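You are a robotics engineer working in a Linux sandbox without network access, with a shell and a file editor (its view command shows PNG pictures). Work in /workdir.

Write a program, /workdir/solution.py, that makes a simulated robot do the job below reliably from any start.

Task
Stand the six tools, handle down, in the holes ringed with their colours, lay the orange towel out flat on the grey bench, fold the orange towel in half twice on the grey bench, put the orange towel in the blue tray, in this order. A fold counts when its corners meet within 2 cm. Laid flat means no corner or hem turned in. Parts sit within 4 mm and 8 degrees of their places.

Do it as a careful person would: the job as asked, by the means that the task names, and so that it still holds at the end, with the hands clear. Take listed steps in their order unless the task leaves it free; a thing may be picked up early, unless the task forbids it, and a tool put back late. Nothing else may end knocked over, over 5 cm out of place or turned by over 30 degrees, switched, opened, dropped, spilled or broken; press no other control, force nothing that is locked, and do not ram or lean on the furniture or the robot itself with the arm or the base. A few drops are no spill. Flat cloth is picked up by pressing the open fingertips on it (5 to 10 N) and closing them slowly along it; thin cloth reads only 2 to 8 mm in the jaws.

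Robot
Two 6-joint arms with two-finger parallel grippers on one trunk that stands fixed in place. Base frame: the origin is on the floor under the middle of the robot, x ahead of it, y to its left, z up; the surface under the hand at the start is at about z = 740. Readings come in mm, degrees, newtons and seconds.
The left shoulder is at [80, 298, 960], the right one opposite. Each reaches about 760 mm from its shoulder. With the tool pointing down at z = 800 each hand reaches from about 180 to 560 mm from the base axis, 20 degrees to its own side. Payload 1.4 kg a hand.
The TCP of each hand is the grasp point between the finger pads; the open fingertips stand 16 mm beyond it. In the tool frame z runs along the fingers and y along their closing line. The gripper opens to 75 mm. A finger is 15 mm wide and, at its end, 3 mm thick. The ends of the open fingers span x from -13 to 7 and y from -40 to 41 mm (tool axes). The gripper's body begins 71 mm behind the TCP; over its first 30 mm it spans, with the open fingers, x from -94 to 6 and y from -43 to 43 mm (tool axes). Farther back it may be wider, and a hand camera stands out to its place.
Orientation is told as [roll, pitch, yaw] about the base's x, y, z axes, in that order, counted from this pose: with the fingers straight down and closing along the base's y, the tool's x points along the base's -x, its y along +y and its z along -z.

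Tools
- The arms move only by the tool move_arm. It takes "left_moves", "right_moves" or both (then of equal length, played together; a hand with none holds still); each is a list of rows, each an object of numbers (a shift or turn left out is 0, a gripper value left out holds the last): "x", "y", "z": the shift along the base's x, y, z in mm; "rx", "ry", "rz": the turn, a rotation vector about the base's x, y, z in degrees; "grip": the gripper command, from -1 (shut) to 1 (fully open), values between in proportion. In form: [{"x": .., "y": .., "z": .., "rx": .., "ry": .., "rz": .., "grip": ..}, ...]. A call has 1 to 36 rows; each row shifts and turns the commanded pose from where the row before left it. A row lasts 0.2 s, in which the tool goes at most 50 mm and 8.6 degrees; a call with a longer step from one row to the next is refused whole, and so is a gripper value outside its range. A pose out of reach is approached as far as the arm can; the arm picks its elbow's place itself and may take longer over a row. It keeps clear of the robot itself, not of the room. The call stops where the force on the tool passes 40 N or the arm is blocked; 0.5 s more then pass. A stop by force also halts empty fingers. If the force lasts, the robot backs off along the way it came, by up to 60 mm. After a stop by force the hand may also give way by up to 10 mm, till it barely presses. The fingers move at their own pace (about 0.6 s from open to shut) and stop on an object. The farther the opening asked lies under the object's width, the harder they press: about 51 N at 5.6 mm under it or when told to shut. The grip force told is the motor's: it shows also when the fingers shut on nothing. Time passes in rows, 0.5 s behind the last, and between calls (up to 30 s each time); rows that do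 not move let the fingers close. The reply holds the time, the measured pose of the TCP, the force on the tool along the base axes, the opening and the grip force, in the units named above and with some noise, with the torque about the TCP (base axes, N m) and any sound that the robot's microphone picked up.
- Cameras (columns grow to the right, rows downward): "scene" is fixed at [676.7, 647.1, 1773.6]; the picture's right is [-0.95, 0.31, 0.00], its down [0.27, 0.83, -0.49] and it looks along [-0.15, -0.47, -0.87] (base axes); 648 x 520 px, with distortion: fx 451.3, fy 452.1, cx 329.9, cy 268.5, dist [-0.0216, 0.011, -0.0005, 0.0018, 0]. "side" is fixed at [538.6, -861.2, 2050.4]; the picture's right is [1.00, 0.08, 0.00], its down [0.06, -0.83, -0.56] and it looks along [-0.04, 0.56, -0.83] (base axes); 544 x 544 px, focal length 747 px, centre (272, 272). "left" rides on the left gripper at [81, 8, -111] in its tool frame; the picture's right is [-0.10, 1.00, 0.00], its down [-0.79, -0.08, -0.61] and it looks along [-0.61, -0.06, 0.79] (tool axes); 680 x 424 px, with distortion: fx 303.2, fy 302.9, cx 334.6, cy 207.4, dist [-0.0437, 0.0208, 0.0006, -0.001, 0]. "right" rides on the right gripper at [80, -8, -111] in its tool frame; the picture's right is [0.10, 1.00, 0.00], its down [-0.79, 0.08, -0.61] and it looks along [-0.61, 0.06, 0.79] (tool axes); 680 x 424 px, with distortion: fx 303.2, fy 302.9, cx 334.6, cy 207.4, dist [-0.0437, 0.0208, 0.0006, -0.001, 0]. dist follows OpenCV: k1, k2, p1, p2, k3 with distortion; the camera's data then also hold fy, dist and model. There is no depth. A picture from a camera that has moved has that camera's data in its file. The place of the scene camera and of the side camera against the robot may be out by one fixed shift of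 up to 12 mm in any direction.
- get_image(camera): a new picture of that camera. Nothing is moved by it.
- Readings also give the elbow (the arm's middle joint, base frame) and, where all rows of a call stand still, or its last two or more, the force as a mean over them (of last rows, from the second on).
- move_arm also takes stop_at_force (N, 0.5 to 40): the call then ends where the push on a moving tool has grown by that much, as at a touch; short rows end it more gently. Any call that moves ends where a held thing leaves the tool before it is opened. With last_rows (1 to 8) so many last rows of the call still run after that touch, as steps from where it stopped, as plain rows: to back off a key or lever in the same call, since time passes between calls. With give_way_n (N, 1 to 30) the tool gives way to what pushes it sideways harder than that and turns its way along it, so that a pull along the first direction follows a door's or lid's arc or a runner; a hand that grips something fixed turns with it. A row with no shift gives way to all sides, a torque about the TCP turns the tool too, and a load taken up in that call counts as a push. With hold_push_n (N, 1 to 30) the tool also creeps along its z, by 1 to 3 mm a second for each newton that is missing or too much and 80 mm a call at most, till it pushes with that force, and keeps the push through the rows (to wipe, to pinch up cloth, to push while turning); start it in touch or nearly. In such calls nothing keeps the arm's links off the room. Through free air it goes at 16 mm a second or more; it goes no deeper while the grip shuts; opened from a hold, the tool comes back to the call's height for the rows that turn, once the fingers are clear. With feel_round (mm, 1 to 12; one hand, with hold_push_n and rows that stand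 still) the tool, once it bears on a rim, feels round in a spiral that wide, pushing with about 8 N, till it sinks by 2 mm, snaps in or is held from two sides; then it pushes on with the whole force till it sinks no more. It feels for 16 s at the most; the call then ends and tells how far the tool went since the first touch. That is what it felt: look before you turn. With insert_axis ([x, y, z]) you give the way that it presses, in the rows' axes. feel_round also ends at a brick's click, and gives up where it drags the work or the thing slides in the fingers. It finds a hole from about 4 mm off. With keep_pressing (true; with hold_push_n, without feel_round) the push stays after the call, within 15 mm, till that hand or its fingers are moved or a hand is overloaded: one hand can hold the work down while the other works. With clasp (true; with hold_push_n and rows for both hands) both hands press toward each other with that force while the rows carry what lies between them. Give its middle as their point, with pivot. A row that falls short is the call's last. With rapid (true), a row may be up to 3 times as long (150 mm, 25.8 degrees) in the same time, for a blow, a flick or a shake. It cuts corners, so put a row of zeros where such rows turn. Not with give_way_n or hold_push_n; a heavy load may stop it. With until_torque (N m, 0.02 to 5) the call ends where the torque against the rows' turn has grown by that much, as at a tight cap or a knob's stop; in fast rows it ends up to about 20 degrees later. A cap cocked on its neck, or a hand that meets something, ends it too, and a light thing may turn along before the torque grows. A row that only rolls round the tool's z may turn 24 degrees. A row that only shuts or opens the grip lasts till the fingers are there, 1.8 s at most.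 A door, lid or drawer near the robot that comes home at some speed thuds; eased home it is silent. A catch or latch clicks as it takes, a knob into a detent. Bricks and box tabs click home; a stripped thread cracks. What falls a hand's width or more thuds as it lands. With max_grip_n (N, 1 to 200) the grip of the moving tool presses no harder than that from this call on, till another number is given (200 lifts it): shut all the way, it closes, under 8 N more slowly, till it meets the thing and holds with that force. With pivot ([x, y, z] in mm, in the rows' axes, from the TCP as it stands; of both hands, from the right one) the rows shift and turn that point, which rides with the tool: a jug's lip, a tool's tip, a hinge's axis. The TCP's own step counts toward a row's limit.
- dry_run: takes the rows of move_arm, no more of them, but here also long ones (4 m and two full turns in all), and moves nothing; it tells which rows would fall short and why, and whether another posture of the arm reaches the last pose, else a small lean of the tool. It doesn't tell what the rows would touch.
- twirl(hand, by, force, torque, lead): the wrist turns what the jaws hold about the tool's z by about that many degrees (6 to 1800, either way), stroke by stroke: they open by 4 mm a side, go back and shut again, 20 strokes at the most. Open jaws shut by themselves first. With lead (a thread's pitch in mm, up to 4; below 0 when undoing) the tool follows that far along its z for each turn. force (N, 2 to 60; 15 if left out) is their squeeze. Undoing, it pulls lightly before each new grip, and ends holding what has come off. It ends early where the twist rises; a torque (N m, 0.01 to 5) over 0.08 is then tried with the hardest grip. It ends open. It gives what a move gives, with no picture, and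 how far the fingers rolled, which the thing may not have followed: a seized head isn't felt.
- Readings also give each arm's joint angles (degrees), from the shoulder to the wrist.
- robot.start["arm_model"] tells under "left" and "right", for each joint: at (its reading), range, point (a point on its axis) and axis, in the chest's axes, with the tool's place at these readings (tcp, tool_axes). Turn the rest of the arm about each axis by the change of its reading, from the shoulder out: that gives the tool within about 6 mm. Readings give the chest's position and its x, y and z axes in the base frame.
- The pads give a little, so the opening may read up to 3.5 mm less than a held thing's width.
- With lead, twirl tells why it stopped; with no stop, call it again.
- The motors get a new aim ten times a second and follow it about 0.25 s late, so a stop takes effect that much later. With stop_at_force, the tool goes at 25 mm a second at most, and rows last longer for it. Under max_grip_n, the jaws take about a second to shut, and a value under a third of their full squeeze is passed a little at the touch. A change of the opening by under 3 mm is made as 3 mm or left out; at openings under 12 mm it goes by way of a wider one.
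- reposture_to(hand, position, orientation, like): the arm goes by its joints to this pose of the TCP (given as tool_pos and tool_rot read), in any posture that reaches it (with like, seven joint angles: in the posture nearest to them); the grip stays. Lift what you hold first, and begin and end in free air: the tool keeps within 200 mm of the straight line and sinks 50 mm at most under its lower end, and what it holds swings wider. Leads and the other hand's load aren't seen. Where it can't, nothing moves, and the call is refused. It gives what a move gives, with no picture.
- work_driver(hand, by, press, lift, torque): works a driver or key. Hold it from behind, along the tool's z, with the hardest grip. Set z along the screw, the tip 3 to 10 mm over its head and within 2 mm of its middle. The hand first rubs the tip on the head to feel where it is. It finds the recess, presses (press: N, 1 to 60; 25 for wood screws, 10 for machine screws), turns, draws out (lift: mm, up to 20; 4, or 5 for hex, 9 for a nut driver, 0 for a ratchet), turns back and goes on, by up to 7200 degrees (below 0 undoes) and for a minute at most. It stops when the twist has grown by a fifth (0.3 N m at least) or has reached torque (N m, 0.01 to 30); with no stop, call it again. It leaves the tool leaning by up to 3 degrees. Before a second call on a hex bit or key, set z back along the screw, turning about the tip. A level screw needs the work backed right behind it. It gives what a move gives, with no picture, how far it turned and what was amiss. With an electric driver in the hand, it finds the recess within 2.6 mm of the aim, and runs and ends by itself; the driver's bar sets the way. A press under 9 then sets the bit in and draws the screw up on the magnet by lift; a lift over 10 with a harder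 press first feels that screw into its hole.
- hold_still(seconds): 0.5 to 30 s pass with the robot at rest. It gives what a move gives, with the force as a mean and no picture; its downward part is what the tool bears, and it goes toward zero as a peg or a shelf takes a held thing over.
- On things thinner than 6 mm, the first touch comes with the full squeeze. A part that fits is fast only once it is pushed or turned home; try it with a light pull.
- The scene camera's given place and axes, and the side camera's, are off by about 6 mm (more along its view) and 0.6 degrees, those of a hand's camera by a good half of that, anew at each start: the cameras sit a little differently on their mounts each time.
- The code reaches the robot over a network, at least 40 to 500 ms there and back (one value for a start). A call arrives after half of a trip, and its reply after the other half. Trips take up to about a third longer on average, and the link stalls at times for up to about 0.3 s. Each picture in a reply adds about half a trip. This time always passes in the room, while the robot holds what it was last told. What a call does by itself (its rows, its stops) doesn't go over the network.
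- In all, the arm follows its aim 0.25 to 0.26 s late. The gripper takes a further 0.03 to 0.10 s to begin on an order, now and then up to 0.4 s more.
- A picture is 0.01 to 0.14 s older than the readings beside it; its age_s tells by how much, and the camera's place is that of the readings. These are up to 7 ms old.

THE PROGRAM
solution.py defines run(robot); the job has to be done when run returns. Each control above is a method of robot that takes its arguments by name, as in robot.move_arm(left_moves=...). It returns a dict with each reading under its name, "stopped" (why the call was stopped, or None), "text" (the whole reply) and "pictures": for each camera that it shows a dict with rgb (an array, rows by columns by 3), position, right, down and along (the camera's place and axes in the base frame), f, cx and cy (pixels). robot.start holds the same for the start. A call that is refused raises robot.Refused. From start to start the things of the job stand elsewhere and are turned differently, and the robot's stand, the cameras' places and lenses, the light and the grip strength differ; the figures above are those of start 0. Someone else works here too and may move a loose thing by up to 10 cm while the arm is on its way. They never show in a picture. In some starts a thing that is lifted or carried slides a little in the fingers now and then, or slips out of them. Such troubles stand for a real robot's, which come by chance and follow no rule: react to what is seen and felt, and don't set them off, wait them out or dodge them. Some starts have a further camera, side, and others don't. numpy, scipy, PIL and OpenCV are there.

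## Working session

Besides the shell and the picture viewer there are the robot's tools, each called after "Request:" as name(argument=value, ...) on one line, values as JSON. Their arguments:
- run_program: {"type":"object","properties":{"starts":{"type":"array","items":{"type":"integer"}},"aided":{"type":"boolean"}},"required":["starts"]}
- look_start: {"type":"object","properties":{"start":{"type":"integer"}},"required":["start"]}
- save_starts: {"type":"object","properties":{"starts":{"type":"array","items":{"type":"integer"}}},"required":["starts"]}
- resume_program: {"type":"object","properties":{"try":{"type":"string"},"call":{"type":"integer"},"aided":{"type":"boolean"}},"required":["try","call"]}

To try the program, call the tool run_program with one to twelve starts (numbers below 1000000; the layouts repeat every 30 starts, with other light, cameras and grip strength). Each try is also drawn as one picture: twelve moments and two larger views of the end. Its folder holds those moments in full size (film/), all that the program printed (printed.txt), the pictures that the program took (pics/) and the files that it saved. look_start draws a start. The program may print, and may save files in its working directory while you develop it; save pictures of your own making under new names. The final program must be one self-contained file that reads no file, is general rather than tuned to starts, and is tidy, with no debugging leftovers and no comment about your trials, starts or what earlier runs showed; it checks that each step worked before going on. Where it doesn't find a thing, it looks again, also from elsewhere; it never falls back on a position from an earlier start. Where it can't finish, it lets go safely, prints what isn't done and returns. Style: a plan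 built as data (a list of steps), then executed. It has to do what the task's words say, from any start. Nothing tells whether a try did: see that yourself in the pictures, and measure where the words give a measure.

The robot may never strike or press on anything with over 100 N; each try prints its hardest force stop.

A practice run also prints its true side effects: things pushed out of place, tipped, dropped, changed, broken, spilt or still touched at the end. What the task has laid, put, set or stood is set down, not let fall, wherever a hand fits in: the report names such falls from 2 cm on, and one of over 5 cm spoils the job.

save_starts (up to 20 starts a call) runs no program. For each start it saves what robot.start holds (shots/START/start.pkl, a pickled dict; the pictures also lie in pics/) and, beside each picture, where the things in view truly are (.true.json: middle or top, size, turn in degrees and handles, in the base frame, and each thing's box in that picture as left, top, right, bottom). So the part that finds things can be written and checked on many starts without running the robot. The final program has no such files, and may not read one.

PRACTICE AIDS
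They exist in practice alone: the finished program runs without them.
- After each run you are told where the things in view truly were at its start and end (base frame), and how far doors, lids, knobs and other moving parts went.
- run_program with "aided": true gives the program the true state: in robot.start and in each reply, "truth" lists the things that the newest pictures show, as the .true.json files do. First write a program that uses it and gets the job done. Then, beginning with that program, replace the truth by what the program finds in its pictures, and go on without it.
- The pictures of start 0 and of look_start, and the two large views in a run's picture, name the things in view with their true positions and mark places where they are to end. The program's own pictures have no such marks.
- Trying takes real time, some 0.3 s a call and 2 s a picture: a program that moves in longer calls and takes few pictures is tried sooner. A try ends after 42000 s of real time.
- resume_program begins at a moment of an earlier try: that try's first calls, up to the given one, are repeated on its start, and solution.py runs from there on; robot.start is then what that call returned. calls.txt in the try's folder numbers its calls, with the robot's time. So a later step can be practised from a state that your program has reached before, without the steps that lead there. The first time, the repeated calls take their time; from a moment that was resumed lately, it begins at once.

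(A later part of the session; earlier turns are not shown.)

View /workdir/dev/m.png

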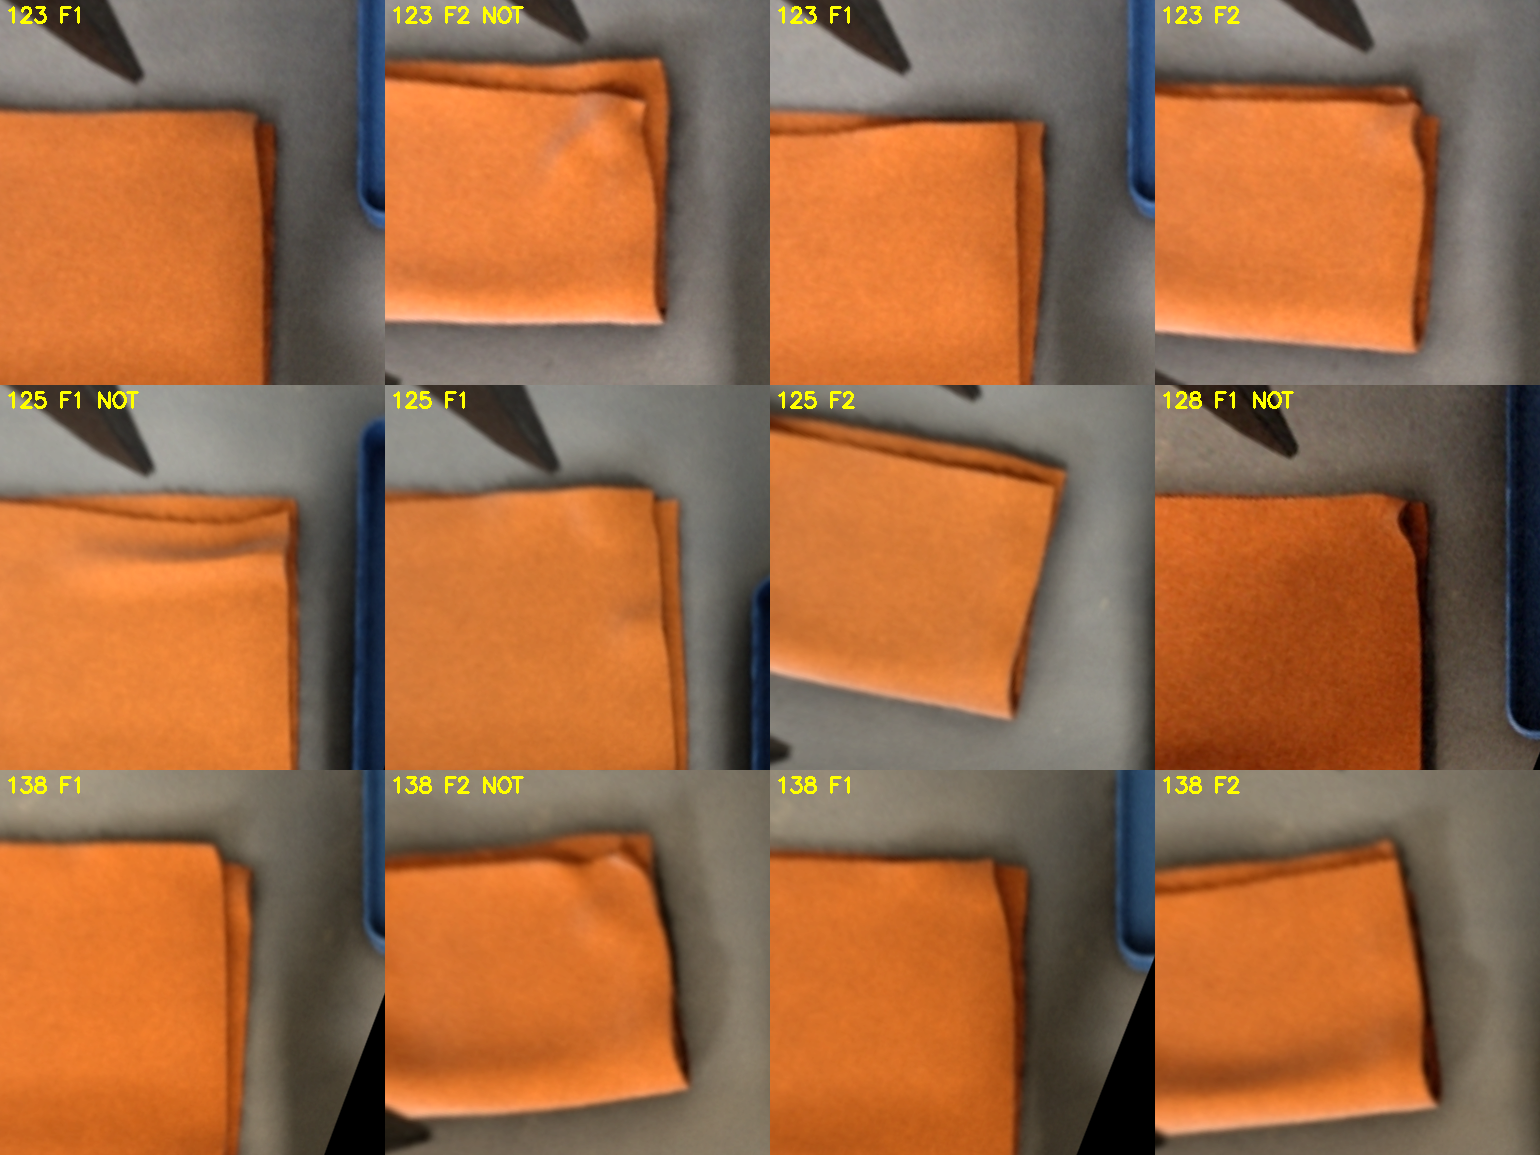

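```bash
cd /workdir; grep -n "cannot get at\|  tray \|workplace\|flaps\|AWAY\|TOWARD\|  trail\|  hem \|thrown\|  wall\|  tip " runs/083_start125/log.txt | cut -c1-230 | sed 's/\.0//g' | head -70
```

```text
142: 334.9 #215    tray rs [ 370.7 -323.7] -5.2 [240. 312. 248. 328.] 1
143: 334.9 #215 workplace [245.  -59.3] 117.67 -190.63
145: 340.6 #217    tray r [ 367.3 -328.4] -56 [  0.  72. 176. 248.] 0.98
146: 347.3 #221   wall 2.6 [  0. 117.  29.] [ 370.7 -390.3  740. ] [ 1.1 -0.1  3.6]
149: 357.5 #229    tray rs [ 374.1 -384.2] -1.21 [232. 208. 184. 296.] 0.83
150: 357.5 #229 workplace [245.  -59.3] 117.67 -261.18
154: 357.5 #229   hem [440. 156. 740.] [426. -82. 740.] 238.41 [60.3 38.1] 0.37 0.8 1859 35604
155: 357.5 #229   hem [468. 182. 740.] [426. -82. 740.] 267.32 [48.6 32.4] 0.19 0.8 552.99 35604
157: 370.5 #231   tip right [584. -86. 740.] 124.46 05 seen [578. -88. 740.] 126.65 06 | [[386,70,743],[453,-39,745],[579,-75,747],[462,134,806]] 0.28
166: 396.2 #241   thrown 2.7 9 [175.3 -44.  284.4] | [[549,105,747],[429,-121,744],[419,-95,1036],[354,-105,761]] 0.31
169: 404.4 #246   trail [ 270.6 -227.4  930.5] [552.  86. 740.] -139.39 0.8 421.19 | [[548,100,746],[421,-124,744],[276,-223,938],[348,-164,743]] 0.44
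171: 409.2 #248   tip left [552.  86. 740.] -139.39 0.8 seen [554. 114. 740.] -755 0.1 | [[548,100,746],[421,-124,744],[276,-223,938],[348,-164,743]] 0.44
177: 425 #257   tip left [554. 114. 740.] -755 0.1 seen [550.  84. 740.] -132.95 0.14 | [[544,102,743],[421,-124,744],[275,-224,938],[348,-164,743]] 0.45
188: 450.9 #269   thrown 2.6 7 [101.2 205.6 118.9] [  98.2 -252.2  116.5] | [[331,153,861],[384,5,743],[352,-300,866],[394,-148,743]] 0.34
190: 453.5 #274   flaps right [([406, -120], 0.16), ([378, 124], 0.24), ([400, 26], 07), ([422, -50], 0.8)] | [[258,229,817],[372,73,747],[276,-218,822],[373,-74,743]] 0.5
194: 465.8 #279   tip right [400.  26. 740.] -139.58 07 seen [344. 130. 740.] -123.42 0.8 | [[257,230,817],[372,76,746],[239,-237,743],[372,-72,743]] 0.54
196: 470 #281   tip right [344. 130. 740.] -123.42 0.8 seen [290. 240. 740.] -111.48 0.8 | [[257,230,817],[372,76,746],[239,-237,743],[372,-72,743]] 0.54
197: 470 #281 TROUBLE the right hand cannot get at the towel | [[257,230,817],[372,76,746],[239,-237,743],[372,-72,743]] 0.54 
202: 489.3 #290    tray rs [ 374.  -384.3] -1.13 [240. 208. 184. 296.] 0.83
203: 489.3 #290 workplace [245.  -59.3] 117.67 -261.4
207: 489.3 #290   hem [236.  24. 740.] [ 226. -234.  740.] 258.19 [44.4 32.2] 0.8 0.8 40 54140
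209: 501.9 #292   tip right [380. 120. 740.] -125.96 0.16 seen [374. 146. 740.] -119.87 0.8 | [[431,-73,773],[373,76,743],[239,-237,743],[372,-72,743]] 0.42
210: 501.9 #292 TROUBLE the right hand cannot get at the towel | [[431,-73,773],[373,76,743],[239,-237,743],[372,-72,743]] 0.42
221: 537.5 #304   thrown 2.6 9 [171.9 -46.1 280.6] | [[446,-34,743],[377,-99,745],[385,-90,986],[452,-141,780]] 0.15
224: 545.5 #309   trail [ 271.4 -228.5  929.2] [468. -40. 740.] -136.79 0.8 272.42 | [[444,-36,743],[376,-100,743],[246,-202,891],[348,-156,744]] 0.32
226: 550.7 #311   tip left [496. -66. 740.] -175.44 0.16 seen [490. -80. 740.] 177.98 0.14 | [[444,-36,743],[376,-100,743],[246,-203,891],[348,-156,744]] 0.32
238: 576 #322   thrown 2.7 7 [104.8 175.1 119.9] [  94.8 -229.8  119.2] | [[307,102,848],[341,36,743],[311,-288,824],[380,-182,743]] 0.31
240: 578.6 #327   flaps left [([412, -152], 09), ([408, -68], 0.8)] | [[234,182,804],[345,114,743],[241,-205,780],[357,-104,743]] 0.43
244: 591.3 #332   tip left [ 412. -152.  740.] 143.82 09 seen [ 398. -154.  740.] 151.16 0.33 | [[242,123,765],[336,103,744],[242,-206,778],[358,-106,743]] 0.47
252: 614.4 #340   thrown 3.2 9 [228.   69.9 214.9] [ 226.  -120.5  208.5] | [[332,70,743],[363,-223,743],[482,-188,914],[482,73,967]] 0.37
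254: 619.1 #341   AWAY 2 [245.  -59.3] | [[338,71,743],[363,-223,743],[588,-183,754],[576,75,796]] 0.63
257: 627.1 #348    tray rs [ 373.9 -383.9] -1.14 [232. 208. 184. 296.] 0.86
258: 627.1 #348 workplace [245.  -59.3] 117.67 -260.98
262: 627.1 #348   hem [340.  58. 740.] [ 360. -236.  740.] 294.68 [44.7 45. ] 02 06 15.2 80124
263: 627.1 #348   hem [340.  58. 740.] [ 364. -230.  740.] 289 [43.8 47.1] 02 0.8 11.2 80124
264: 627.1 #348   hem [346.  54. 740.] [ 360. -236.  740.] 290.34 [44.5 43.9] 0.8 06 15.2 80124
265: 627.1 #348   hem [346.  54. 740.] [ 364. -230.  740.] 284.57 [43.7 45.9] 0.8 0.8 11.2 80124
267: 635 #350   tip left [340.  58. 740.] -41.4 02 seen [342.  62. 740.] -41.49 07 | [[338,71,743],[363,-223,743],[593,-184,754],[570,94,756]] 0.64
272: 648.8 #356   tip right [ 360. -236.  740.] 48.87 06 seen [ 348. -220.  740.] 40.89 0.25 | [[370,45,788],[349,-207,743],[582,-176,754],[554,103,755]] 0.6
281: 670.7 #365   thrown 3.6 10 [194.9 124.3 164.8] [ 197.6 -129.9  168.8] | [[436,70,908],[443,-174,910],[666,-233,743],[679,61,743]] 0.63
283: 675 #366   TOWARD 3 [245.  -59.3] | [[286,64,759],[276,-180,750],[661,-227,743],[666,70,743]] 0.98
286: 683.6 #373    tray rs [ 374.1 -384.5] -1.19 [240. 208. 184. 288.] 0.82
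287: 683.6 #373 workplace [245.  -59.3] 117.67 -261.53
290: 688.1 #378    tray rs [ 374.  -383.8] -13 [240. 208. 184. 288.] 0.85
314: 730.3 #402    tray rs [ 374.1 -384. ] -1.17 [240. 208. 184. 312.] 0.83
323: 735.3 #407    tray rs [ 374.1 -383.6] -0.97 [240. 208. 184. 304.] 0.88
324: 735.3 #407 workplace [245.  -59.3] 117.67 -2611
328: 735.3 #407   hem [280.  72. 740.] [ 278. -226.  740.] 2981 [46.6 49.9] 07 03 10.57 63708
329: 735.3 #407   hem [280.  72. 740.] [ 284. -224.  740.] 2963 [45.4 47.5] 07 0.8 8.8 63708
330: 735.3 #407   hem [284.  68. 740.] [ 278. -226.  740.] 2946 [47.6 49.1] 0.8 03 10.57 63708
331: 735.3 #407   hem [284.  68. 740.] [ 284. -224.  740.] 292 [46.4 46.7] 0.8 0.8 8.8 63708
341: 769.2 #419   thrown 2.7 9 [178.8 -42.4 281. ] | [[419,-154,828],[401,-81,997],[368,-5,743],[479,-37,753]] 0.18
344: 777.4 #424   trail [ 272.  -226.8  930.3] [478. -50. 740.] -140.7 0.8 271.46 | [[348,-233,743],[248,-214,905],[351,-13,743],[478,-36,753]] 0.35
346: 783.5 #426   tip left [486. -48. 740.] -144.93 0.27 seen [484. -56. 740.] -147.88 0.25 | [[348,-233,743],[248,-215,905],[351,-13,743],[478,-36,753]] 0.35
358: 807.1 #436   thrown 2.7 7 [102.8 197.2 122. ] [  96.3 -247.2  114.1] | [[464,-188,745],[325,-312,831],[348,-23,743],[340,144,869]] 0.38
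360: 809.8 #441   flaps left [([416, -154], 07), ([390, 36], 0.19), ([384, 32], 0.8)] | [[450,-120,745],[251,-227,789],[396,48,743],[265,223,821]] 0.5
364: 823.1 #446   tip left [ 416. -154.  740.] 177.94 07 seen [ 426. -152.  740.] -179.28 0.8 | [[452,-121,745],[250,-227,789],[396,45,743],[288,96,782]] 0.5
372: 845.6 #454   thrown 3.3 9 [224.7  82.5 219.3] [ 225.7 -137.7  206.2] | [[462,56,965],[482,-202,925],[306,-253,765],[321,23,748]] 0.42
374: 849.9 #455   AWAY 2 [245.  -59.3] | [[584,62,783],[598,-195,757],[328,-253,772],[321,22,748]] 0.67
377: 857.6 #462    tray rs [ 374.3 -381.2] -13 [240. 216. 184. 104.] 0.95
378: 857.6 #462 workplace [245.  -59.3] 117.67 -258.66
382: 857.6 #462   hem [322.  10. 740.] [ 320. -260.  740.] 2701 [46.8 50. ] 02 0.13 31.32 86208
383: 857.6 #462   hem [322.  10. 740.] [ 326. -258.  740.] 2683 [45.5 47.7] 02 0.8 40.14 86208
384: 857.6 #462   hem [328.   8. 740.] [ 320. -260.  740.] 268.12 [43.8 48.8] 0.8 0.13 31.32 86208
385: 857.6 #462   hem [328.   8. 740.] [ 326. -258.  740.] 2661 [42.5 46.4] 0.8 0.8 40.14 86208
387: 865.9 #464   tip left [322.  10. 740.] -43.67 02 seen [324.  14. 740.] -42.75 06 | [[592,62,762],[618,-209,743],[328,-253,772],[321,22,748]] 0.68
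392: 878.7 #470   tip right [ 320. -260.  740.] 39.54 0.13 seen [ 318. -264.  740.] 43.17 0.16 | [[583,66,763],[612,-205,743],[321,-253,762],[353,-6,791]] 0.66
400: 899.3 #479   thrown 3.7 10 [199.1 115.9 166.4] [ 190.3 -123.3  151.2] | [[631,65,743],[638,-233,744],[434,-161,930],[439,60,913]] 0.52
402: 903.6 #480   TOWARD 3 [245.  -59.3] | [[631,65,743],[638,-233,744],[270,-172,784],[284,62,756]] 0.88
405: 912.3 #487    tray rs [ 356.5 -354.5] -24.68 [  8. 224.   0.  96.] 0.59
```

```bash
cd /workdir; awk '/NOT DONE fold the towel in half/{f=1} f' runs/083_start128/log.txt | grep "cannot get at\|  tray \|workplace\|flaps\|AWAY\|TOWARD\|  trail\|  hem \|thrown\|  wall\|  tip \|stretch\|shut" | cut -c1-230 | sed 's/\.0//g' | head -70
```

```text
 658.9 #372    tray rs [ 485.8 -409.5] 0.18 [208. 296. 248. 320.] 0.96
 658.9 #372 workplace [245.  -89.2] 87.76 -288.48
 658.9 #372   hem [282.  54. 740.] [ 274. -236.  740.] 290.11 [44.8 49. ] 05 0.1 0 62104
 658.9 #372   hem [282.  54. 740.] [ 280. -234.  740.] 2881 [43.6 46.5] 05 0.8 0 62104
 658.9 #372   hem [286.  48. 740.] [ 274. -236.  740.] 284.25 [47.6 48.1] 0.8 0.1 0 62104
 658.9 #372   hem [286.  48. 740.] [ 280. -234.  740.] 2826 [46.4 45.7] 0.8 0.8 0 62104
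 674.1 #377   shut [ 6.2 -3.8  2.6] [ 3.4 -0.1  3.1] 4.5 | [[499,41,753],[464,-212,755],[464,-220,755],[497,35,747]] 0.46
 691 #382   thrown 2.7 9 [178.9 -43.3 284.5] | [[496,-149,836],[420,-135,993],[338,-169,743],[440,-97,744]] 0.2
 698.9 #387   trail [ 276.2 -257.8  931.8] [468. -48. 740.] -134.83 0.8 284.24 | [[430,-280,771],[268,-265,900],[323,-171,743],[435,-97,743]] 0.36
 704.5 #389   tip left [458. -30. 740.] -108.56 0.17 seen [460. -30. 740.] -108.48 0.18 | [[430,-280,771],[269,-266,900],[323,-171,743],[435,-97,743]] 0.36
 714.1 #394   shut [1.6 3.9 4.3] [-3.   3.3  6.1] 6.3 | [[430,-280,771],[268,-266,900],[323,-170,743],[446,-76,743]] 0.36
 722.4 #397   stretch 380 372.72 6.3 [-5.3  1.5 -4.2] 4.2 [6.  1.1 3.2] | [[586,-238,858],[532,-320,1014],[478,-4,866],[530,72,1004]] 0.34
 724.4 #398   stretch 470 407.79 6.3 [ 5.2 -8.8  2.7] 4.2 [ 0.3  6.  -1.2] | [[573,-227,870],[532,-333,1016],[481,-23,883],[531,87,1002]] 0.3
 729.8 #400   thrown 2.6 7 [101.4 165.3 118.5] [  99.7 -216.8  117.7] | [[472,-218,743],[348,-323,829],[362,-13,744],[343,79,814]] 0.37
 732.9 #405   flaps left [([442, -128], 0.16), ([434, -110], 0.8)] | [[441,-122,743],[281,-208,785],[344,91,743],[271,189,771]] 0.47
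 746.9 #410   tip left [ 442. -128.  740.] 166.78 0.16 seen [ 460. -150.  740.] 163.48 0.19 | [[466,-134,743],[283,-211,784],[345,75,743],[301,66,758]] 0.5
 754 #413   shut [ 2.6 -1.   5. ] [ 5.4 -3.8  4.6] 3.9 | [[449,-129,742],[282,-211,784],[353,63,743],[309,56,758]] 0.5
 767.7 #417   thrown 3.6 9 [227.5  90.6 215.3] [ 229.  -140.3  212.2] | [[466,10,961],[497,-225,926],[362,-292,783],[334,-29,747]] 0.38
 773.1 #418   AWAY 2 [245.  -89.2] | [[574,13,780],[612,-223,754],[362,-293,783],[334,-28,746]] 0.62
 781.8 #425    tray rs [ 485.9 -411.4] 0.25 [216. 296. 248. 152.] 0.94
 781.8 #425 workplace [245.  -89.2] 87.76 -2906
 781.8 #425   hem [334. -30. 740.] [ 348. -288.  740.] 258.38 [34.1 44.2] 0.1 0.19 55.2 78032
 781.8 #425   hem [334. -30. 740.] [ 352. -282.  740.] 252.64 [33.1 46.5] 0.1 0.8 47.2 78032
 781.8 #425   hem [336. -38. 740.] [ 348. -288.  740.] 250.29 [39.9 43.9] 0.8 0.19 55.2 78032
 781.8 #425   hem [336. -38. 740.] [ 352. -282.  740.] 244.52 [38.9 46.2] 0.8 0.8 47.2 78032
 791 #427   tip left [334. -30. 740.] -52.84 0.1 seen [332. -28. 740.] -46.89 06 | [[589,15,757],[640,-265,743],[362,-293,783],[334,-28,746]] 0.64
 800.6 #432   shut [ 2.8 -0.4  4.9] [-2.9  3.2  6.2] 4.2 | [[578,20,759],[641,-259,743],[357,-294,779],[353,-47,752]] 0.64
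 809.5 #435   tip right [ 348. -288.  740.] 48.87 0.19 seen [ 356. -340.  740.] 58.39 0.8 | [[578,20,759],[641,-259,743],[355,-294,778],[361,-55,788]] 0.63
 809.5 #435 TROUBLE the right hand cannot get at the towel | [[578,20,759],[641,-259,743],[355,-294,778],[361,-55,788]] 0.63 
 826.3 #444    tray rs [ 486.1 -410.9] 0.12 [200. 296. 240. 160.] 0.96
 826.3 #444 workplace [245.  -89.2] 87.76 -289.84
 826.3 #444   hem [406. -24. 740.] [ 356. -294.  740.] 274.59 [40.5 18.6] 0.35 0.24 20 74176
 826.3 #444   hem [406. -24. 740.] [ 352. -282.  740.] 263.59 [41.8 31.1] 0.35 0.8 48.11 74176
 826.3 #444   hem [396. -44. 740.] [ 356. -294.  740.] 253.18 [58.4 20. ] 0.8 0.24 20 74176
 826.3 #444   hem [396. -44. 740.] [ 352. -282.  740.] 2423 [59.8 32.5] 0.8 0.8 48.11 74176
 834.7 #446   tip left [406. -24. 740.] -602 0.35 seen [408. -20. 740.] -60.98 0.32 | [[578,20,759],[641,-259,743],[355,-294,778],[431,-92,752]] 0.61
 845.6 #452   shut [ 2.1 -0.8  3.7] [-3.   3.2  4.8] 5.1 | [[568,33,759],[638,-242,743],[347,-291,772],[428,-101,754]] 0.61
 851.9 #455   tip right [ 356. -294.  740.] 60.88 0.24 seen [ 344. -294.  740.] 54.94 0.18 | [[562,34,761],[638,-242,743],[345,-290,771],[437,-103,776]] 0.58
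 863.2 #461   shut [-0.4 -3.5 -2.9] [-3.6 -1.4  1.7] 5.1 | [[561,35,761],[637,-242,743],[349,-276,780],[443,-105,779]] 0.53
 876.1 #465   thrown 3.5 9 [228.3  95.2 213.3] [ 221.5 -143.9  206.9] | [[480,98,746],[459,-191,754],[454,-224,987],[509,-56,962]] 0.27
 880.5 #466   AWAY 2 [245.  -89.2] | [[491,92,746],[453,-197,754],[567,-222,813],[617,-57,798]] 0.46
 890.4 #473    tray rs [ 531.9 -407. ] 4.27 [ 0. 24. 16. 48.] 0.2
 890.4 #473    tray rs [ 627.6 -395. ] -29.56 [240. 296. 232. 216.] 0.92
 890.4 #473 workplace [245.  -89.2] 87.76 -216.74
 896.2 #475    tray r [ 622.2 -403.1] -29.27 [184.   0.   0. 216.] 1
 903.2 #479   wall 2.4 [-147.    0.   29.] [ 627.6 -420.2  740. ] [-1.3 -0.5  2.1]
 913.8 #487    tray rs [ 637.3 -408.3] -15 [216. 304. 224. 320.] 0.87
 913.8 #487 workplace [245.  -89.2] 87.76 -285.77
 913.8 #487   hem [486.  90. 740.] [ 452. -200.  740.] 291.99 [50.8 48.2] 0.4 0.15 23.2 60984
 913.8 #487   hem [486.  90. 740.] [ 460. -200.  740.] 291.16 [49.2 42.5] 0.4 0.8 23.2 60984
 913.8 #487   hem [492.  86. 740.] [ 452. -200.  740.] 288.78 [49.1 46.9] 0.8 0.15 15.95 60984
 913.8 #487   hem [492.  86. 740.] [ 460. -200.  740.] 287.78 [47.5 41.2] 0.8 0.8 15.95 60984
 926.3 #489   tip right [ 598. -274.  740.] 63.8 06 seen [ 586. -268.  740.] 33.75 0.24 | [[491,92,746],[453,-197,754],[595,-272,743],[627,-39,776]] 0.48
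 936.2 #494   shut [0.2 0.2 0.1] [-5.4 -2.4  4.3] 4.2 | [[504,94,746],[437,-190,754],[616,-260,746],[626,-50,775]] 0.47
 952.5 #499   thrown 2.7 9 [180.6 -42.8 278.7] | [[496,20,747],[443,-185,743],[429,-129,1014],[319,-113,849]] 0.19
 960.6 #504   trail [ 276.7 -256.8  931.5] [500.   0. 740.] -131.12 0.8 340.31 | [[498,16,746],[442,-186,743],[280,-257,925],[258,-209,743]] 0.28
 965.8 #506   tip left [500.   0. 740.] -131.12 0.8 seen [494.  14. 740.] -112.83 0.11 | [[498,16,746],[442,-186,743],[280,-257,925],[258,-209,743]] 0.28
 975.6 #511   shut [0.9 6.1 2.9] [-4.9  4.4  5.3] 2.4 | [[490,-4,746],[437,-188,743],[280,-257,925],[258,-209,743]] 0.27
 983.3 #514   stretch 380 375.7 2.1 [ 5.9 -3.   2.9] 4.2 [3.6 0.8 1.1] | [[516,72,1037],[545,-54,788],[524,-303,1034],[506,-243,838]] 0.25
 985.3 #515   stretch 470 460.86 2.1 [ 5.9 -3.1  3.1] 4.2 [-5.3  1.7 -3.7] | [[517,114,1038],[500,-61,814],[524,-345,1039],[478,-232,860]] 0.19
 990.6 #517   thrown 2.7 7 [ 97.9 201.9 117.3] [  99.7 -248.6  120. ] | [[346,112,856],[342,-65,743],[350,-338,854],[374,-226,743]] 0.26
 993.7 #522   flaps right [([382, 84], 0.13), ([386, 2], 0.24), ([378, 22], 0.8)] | [[275,221,814],[345,33,743],[279,-221,809],[370,-126,743]] 0.36
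1006.1 #527   tip right [382.  84. 740.] -159.53 0.13 seen [366. 104. 740.] -145.46 0.27 | [[274,221,814],[345,36,743],[298,-250,743],[370,-123,743]] 0.4
1014.7 #531   shut [-0.8  1.1  0.2] [3.1 2.5 3.4] 4.2 | [[274,222,814],[355,31,743],[301,-250,743],[372,-117,743]] 0.38
1029.3 #535   thrown 3.5 9 [229.7  75.  218.4] [ 230.5 -128.3  210.9] | [[475,-24,962],[493,-253,949],[296,-289,743],[319,3,751]] 0.43
1034.8 #536   AWAY 2 [245.  -89.2] | [[580,-19,790],[597,-264,783],[297,-289,743],[324,3,751]] 0.69
1043.1 #543    tray rs [ 637.1 -406.8] -14 [216. 288. 232. 208.] 0.91
1043.1 #543 workplace [245.  -89.2] 87.76 -284.2
1047.4 #548    tray rs [ 637.  -407.3] -1.15 [216. 288. 232. 200.] 0.9
```

```bash
cd /workdir/dev; wc -l src/*; cat src/10_geometry* src/20_views*
```

```text
   157 src/10_geometry.py
   120 src/20_views.py
   206 src/30_board.py
   264 src/40_arms.py
   287 src/50_survey.py
   379 src/60_tools.py
   125 src/65_reach.py
   257 src/68_finding.py
   160 src/70_cloth.py
    99 src/72_tray.py
   217 src/74_flatten.py
   260 src/76_fold.py
    85 src/90_plan.py
  2616 total
import re
from collections import namedtuple
from functools import lru_cache, partial

import cv2
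import numpy as np
from scipy.ndimage import gaussian_filter1d
from scipy.optimize import least_squares, linear_sum_assignment
from scipy.spatial.distance import cdist
from scipy.spatial.transform import Rotation

# Lengths are in mm and angles in degrees.

BENCH = 740.0
UP = np.array([0.0, 0.0, 1.0])


class Failure(Exception):
    """A step could not be done."""


TROUBLES = Failure, ValueError  # the fits raise the second where pictures give them too little to go on


# ---------------------------------------------------------------- geometry

def unit(v):
    v = np.asarray(v, float)
    return v / (np.linalg.norm(v, axis=-1, keepdims=True) + 1e-12)


def length(v):
    return np.linalg.norm(v, axis=-1)


def turn(vector):
    return cv2.Rodrigues(np.radians(np.asarray(vector, float)))[0]


def turn_of(R):
    return Rotation.from_matrix(R).as_rotvec(degrees=True)


def rx(a):
    return turn([a, 0, 0])


def ry(a):
    return turn([0, a, 0])


def rz(a):
    return turn([0, 0, a])


def heading(v):
    return np.degrees(np.arctan2(v[1], v[0]))


def along(a):
    return np.array([np.cos(np.radians(a)), np.sin(np.radians(a)), 0.0])


def wrap(a, period=360.0):
    return (a + period / 2) % period - period / 2


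def at_height(p, z):
    return np.array([p[0], p[1], z], float)


def hand_axes(yaw, lean=0.0, roll=0.0):
    """Tool axes with the fingers down, leaning toward the heading yaw and rolled to its left."""
    return rz(yaw) @ rx(roll) @ ry(180 - lean)


def nudged(pose, x):
    """A pose shifted by x[:3] and turned about its own origin by x[3:6]."""
    return pose[0] + x[:3], turn(x[3:6]) @ pose[1]


def chain(a, b):
    """The pose b, given in the frame a, as seen from outside that frame."""
    return a[0] + a[1] @ b[0], a[1] @ b[1]


def undo(pose):
    return -pose[1].T @ pose[0], pose[1].T


def shifted(pose, shift):
    return pose[0] + shift, pose[1]


def raised(pose, height):
    return shifted(pose, height * UP)


def swing_onto(a, b):
    """The least turn that takes the direction a to b."""
    return turn(unit(np.cross(a, b)) * np.degrees(np.arctan2(length(np.cross(a, b)), np.dot(a, b))))


# ---------------------------------------------------------------- arm kinematics
# Joints, counted alike on both sides: swing, shoulder, elbow, wrist pitch, wrist yaw, wrist roll.

SIDES = {'left': 1, 'right': -1}
UPPER_ARM, FOREARM, WRIST_LINK, SHOULDER_OUT, ELBOW_BEND = 264.0, 252.2, 74.0, 20.0, 13.76
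WRIST_TO_TCP = np.array([43.97, 0.0, 166.3])


def arm_base(side):
    return np.array([60.0, 300.0 * side, 960.0])


def arm_chain(side, q):
    """Shoulder, elbow, wrist pitch joint, wrist centre, and the tool's axes."""
    pitch = q[1] + q[2] + q[3]
    a = np.radians([90, q[1], q[1] + q[2] - ELBOW_BEND, pitch])
    links = np.array([SHOULDER_OUT, UPPER_ARM, FOREARM, WRIST_LINK])
    points = arm_base(side) + np.outer(np.cumsum(links * np.sin(a)), along(q[0])) + np.outer(np.cumsum(links * np.cos(a)), UP)
    return points, rz(q[0]) @ ry(pitch) @ rx(q[4]) @ rz(q[5])


def forward(side, q):
    points, R = arm_chain(side, q)
    return points[3] + R @ WRIST_TO_TCP, R


def inverse(side, p, R):
    w = p - R @ WRIST_TO_TCP - arm_base(side)
    swing = heading(w)
    M = rz(-swing) @ R
    pitch = np.degrees(np.arctan2(M[0, 2], M[2, 2])) % 360
    yaw = np.degrees(np.arcsin(np.clip(-M[1, 2], -1, 1)))
    roll = np.degrees(np.arctan2(M[1, 0], M[1, 1]))
    out = np.hypot(w[0], w[1]) - SHOULDER_OUT - WRIST_LINK * np.sin(np.radians(pitch))
    up = w[2] - WRIST_LINK * np.cos(np.radians(pitch))
    bend = np.arccos(np.clip((out ** 2 + up ** 2 - UPPER_ARM ** 2 - FOREARM ** 2) / (2 * UPPER_ARM * FOREARM), -1, 1))
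    shoulder = np.degrees(np.arctan2(out, up) - np.arctan2(FOREARM * np.sin(bend), UPPER_ARM + FOREARM * np.cos(bend)))
    elbow = np.degrees(bend) + ELBOW_BEND
    return np.array([swing, shoulder, elbow, pitch - shoulder - elbow, yaw, roll])


def slack(q):
    """Degrees left to the nearest joint limit, or to a nearly stretched elbow."""
    return min(q[1] + 60, 112 - q[1], q[2] - 24, 170 - q[2], 88 - abs(q[3]), 88 - abs(q[4]), 118 - abs(q[5]))


def jacobian(side, q):
    """Shift (mm) and turn (degrees) of the tool for one degree at each joint."""
    points, R = arm_chain(side, q)
    tcp = points[3] + R @ WRIST_TO_TCP
    across = along(q[0] + 90)
    axes = np.array([UP, across, across, across, R @ rz(-q[5])[:, 0], R[:, 2]])
    pivots = np.array([arm_base(side), *points, points[3]])
    return np.vstack([np.radians(np.cross(axes, tcp - pivots)).T, axes.T])


# ---------------------------------------------------------------- pictures

def camera_pose(picture):
    u, _, v = np.linalg.svd(np.column_stack([picture['right'], picture['down'], picture['along']]))
    return np.array(picture['position'], float), u @ v


def sample(image, uv):
    """Image values at pixel places; whole numbers are the pixels' corners."""
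    uv = np.clip(uv, -1e4, 1e4).astype(np.float32) - 0.5
    return cv2.remap(image, uv[..., 0], uv[..., 1], cv2.INTER_LINEAR)


class View:
    """A picture, with the best known pose of its camera."""

    def __init__(self, name, picture, pose):
        self.name, self.rgb, self.pose = name, picture['rgb'], pose
        self.focal = np.array([picture['f'], picture.get('fy', picture['f'])])
        self.centre = np.array([picture['cx'], picture['cy']])
        self.dist = np.array(picture.get('dist', np.zeros(5)), float)
        self.lab = cv2.cvtColor(self.rgb.astype(np.float32) / 255, cv2.COLOR_RGB2Lab)
        self.free = np.ones(self.rgb.shape[:2], np.float32)

    def project(self, points, pose=None):
        C, R = pose or self.pose
        local = (np.asarray(points, float) - C) @ R
        depth = np.maximum(local[..., 2], 1e-3)
        x, y = local[..., 0] / depth, local[..., 1] / depth
        k1, k2, p1, p2, k3 = self.dist
        r2 = np.minimum(x * x + y * y, 4)
        s = 1 + r2 * (k1 + r2 * (k2 + r2 * k3))
        bent = np.stack([x * s + 2 * p1 * x * y + p2 * (r2 + 2 * x * x), y * s + p1 * (r2 + 2 * y * y) + 2 * p2 * x * y], -1)
        return bent * self.focal + self.centre

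    def rays(self, uv):
        uv = np.asarray(uv, float)
        xy = cv2.undistortPoints(((uv - self.centre) / self.focal).reshape(-1, 1, 2), np.eye(3), self.dist).reshape(uv.shape)
        return unit(np.concatenate([xy, np.ones_like(xy[..., :1])], -1)) @ self.pose[1].T

    def on_level(self, uv, z):
        d = self.rays(uv)
        return self.pose[0] + d * (z - self.pose[0][2]) / np.minimum(d[..., 2:], -1e-3)

    def covered_by(self, parts):
        """The pixels in which these convex parts show."""
        mask = np.zeros(self.free.shape, np.uint8)
        for part in parts:
            if ((part - self.pose[0]) @ self.pose[1][:, 2]).min() > 5:
                cv2.fillConvexPoly(mask, cv2.convexHull(np.round(np.clip(self.project(part), -4000, 4000)).astype(np.int32)), 1)
        return mask > 0

    def hide(self, parts):
        """Marks what lies behind these convex parts as not to be read."""
        self.free[self.covered_by(parts)] = 0

    def sees(self, points, pose=None):
        return sample(self.free, self.project(points, pose)[None])[0] > 0.99

    def edges(self, points, tangents, reach, pose=None, signs=None):
        """Seeks the picture's edge across each model edge; signs give the expected Lab step along the normal."""
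        uv = self.project(points, pose)
        tangent = unit(self.project(points + 0.5 * tangents, pose) - uv)
        normal = tangent[:, ::-1] * [1, -1]
        s = np.arange(-reach - 2, reach + 2.01, 0.5)
        lines = uv[:, None] + s[:, None] * normal[:, None]
        profile = sum(sample(self.lab, lines + k * tangent[:, None]) for k in (-1, 0, 1)) / 3
        slope = 2 * gaussian_filter1d(profile, 1.4, axis=1, order=1)
        strength = length(slope * [0.6, 1, 1]) if signs is None else np.einsum('nsc,nc->ns', slope, signs)
        usable = sample(self.free, lines) > 0.99
        usable[:, 3:-3] &= usable[:, :-6] & usable[:, 6:]
        peaks = (strength[:, 1:-1] >= strength[:, :-2]) & (strength[:, 1:-1] >= strength[:, 2:]) & usable[:, 1:-1]
        merit = np.where(peaks, strength[:, 1:-1] * np.exp(-0.5 * (s[1:-1] / reach) ** 2), 0)[:, 3:-3]
        i, k = np.arange(len(uv)), merit.argmax(1) + 4
        a, b, c = strength[i, k - 1], strength[i, k], strength[i, k + 1]
        shift = s[k] + 0.25 * (a - c) / np.minimum(a - 2 * b + c, -1e-6)
        found = (merit.max(1) > 0) & (b > 1.5) & usable[:, len(s) // 2]
        return uv + shift[:, None] * normal, normal, found


class Plan:
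    """A level grid of square cells on which pictures are laid out as seen from above."""

    def __init__(self, low, high, cell):
        self.low, self.cell = np.array(low[:2], float), cell
        self.shape = tuple(np.ceil((np.array(high[:2]) - self.low) / cell).astype(int) + 1)
        self.xy = self.low + cell * np.stack(np.indices(self.shape), -1)

    def lay(self, view, image, z):
        return sample(image, view.project(np.dstack([self.xy, np.full(self.shape, z)])))

    def index(self, points):
        return (np.asarray(points, float)[..., :2] - self.low) / self.cell

    def read(self, grid, points):
        ij = self.index(points)
        return sample(grid.astype(np.float32), ij[..., ::-1].reshape(-1, ij.shape[-2] if ij.ndim > 1 else 1, 2) + 0.5).reshape(ij.shape[:-1])

    def fill(self, polygon):
        grid = np.zeros(self.shape, np.uint8)
        cv2.fillPoly(grid, [np.round(self.index(polygon)[:, ::-1] * 16).astype(np.int32)], 1, shift=4)
        return grid > 0


# Hue, its tolerance, and the least saturation of each colour.
HUES = {'red': (2, 10, 0.45), 'yellow': (47, 8, 0.62), 'green': (135, 40, 0.3), 'blue': (212, 22, 0.35),
        'purple': (275, 32, 0.28), 'orange': (20, 11, 0.5)}


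def colour_mask(view, colour):
    hsv = cv2.cvtColor(cv2.GaussianBlur(view.rgb, (0, 0), 0.7).astype(np.float32) / 255, cv2.COLOR_RGB2HSV)
    if colour == 'black':
        dark = (hsv[..., 2] < 0.42 * np.percentile(hsv[..., 2], 70)) & (hsv[..., 1] * hsv[..., 2] < 0.09)
        blackness = cv2.GaussianBlur(view.lab @ np.float32(CONTRAST['black']), (0, 0), 0.7)
        sheen = (cv2.morphologyEx(blackness, cv2.MORPH_TOPHAT, np.ones((31, 31))) > 9) & (hsv[..., 1] < 0.33)
        return (dark | sheen) * view.free
    hue, tolerance, saturation = HUES[colour]
    return ((abs(wrap(hsv[..., 0] - hue)) < tolerance) & (hsv[..., 1] > saturation) & (hsv[..., 2] > 0.1)) * view.free
```

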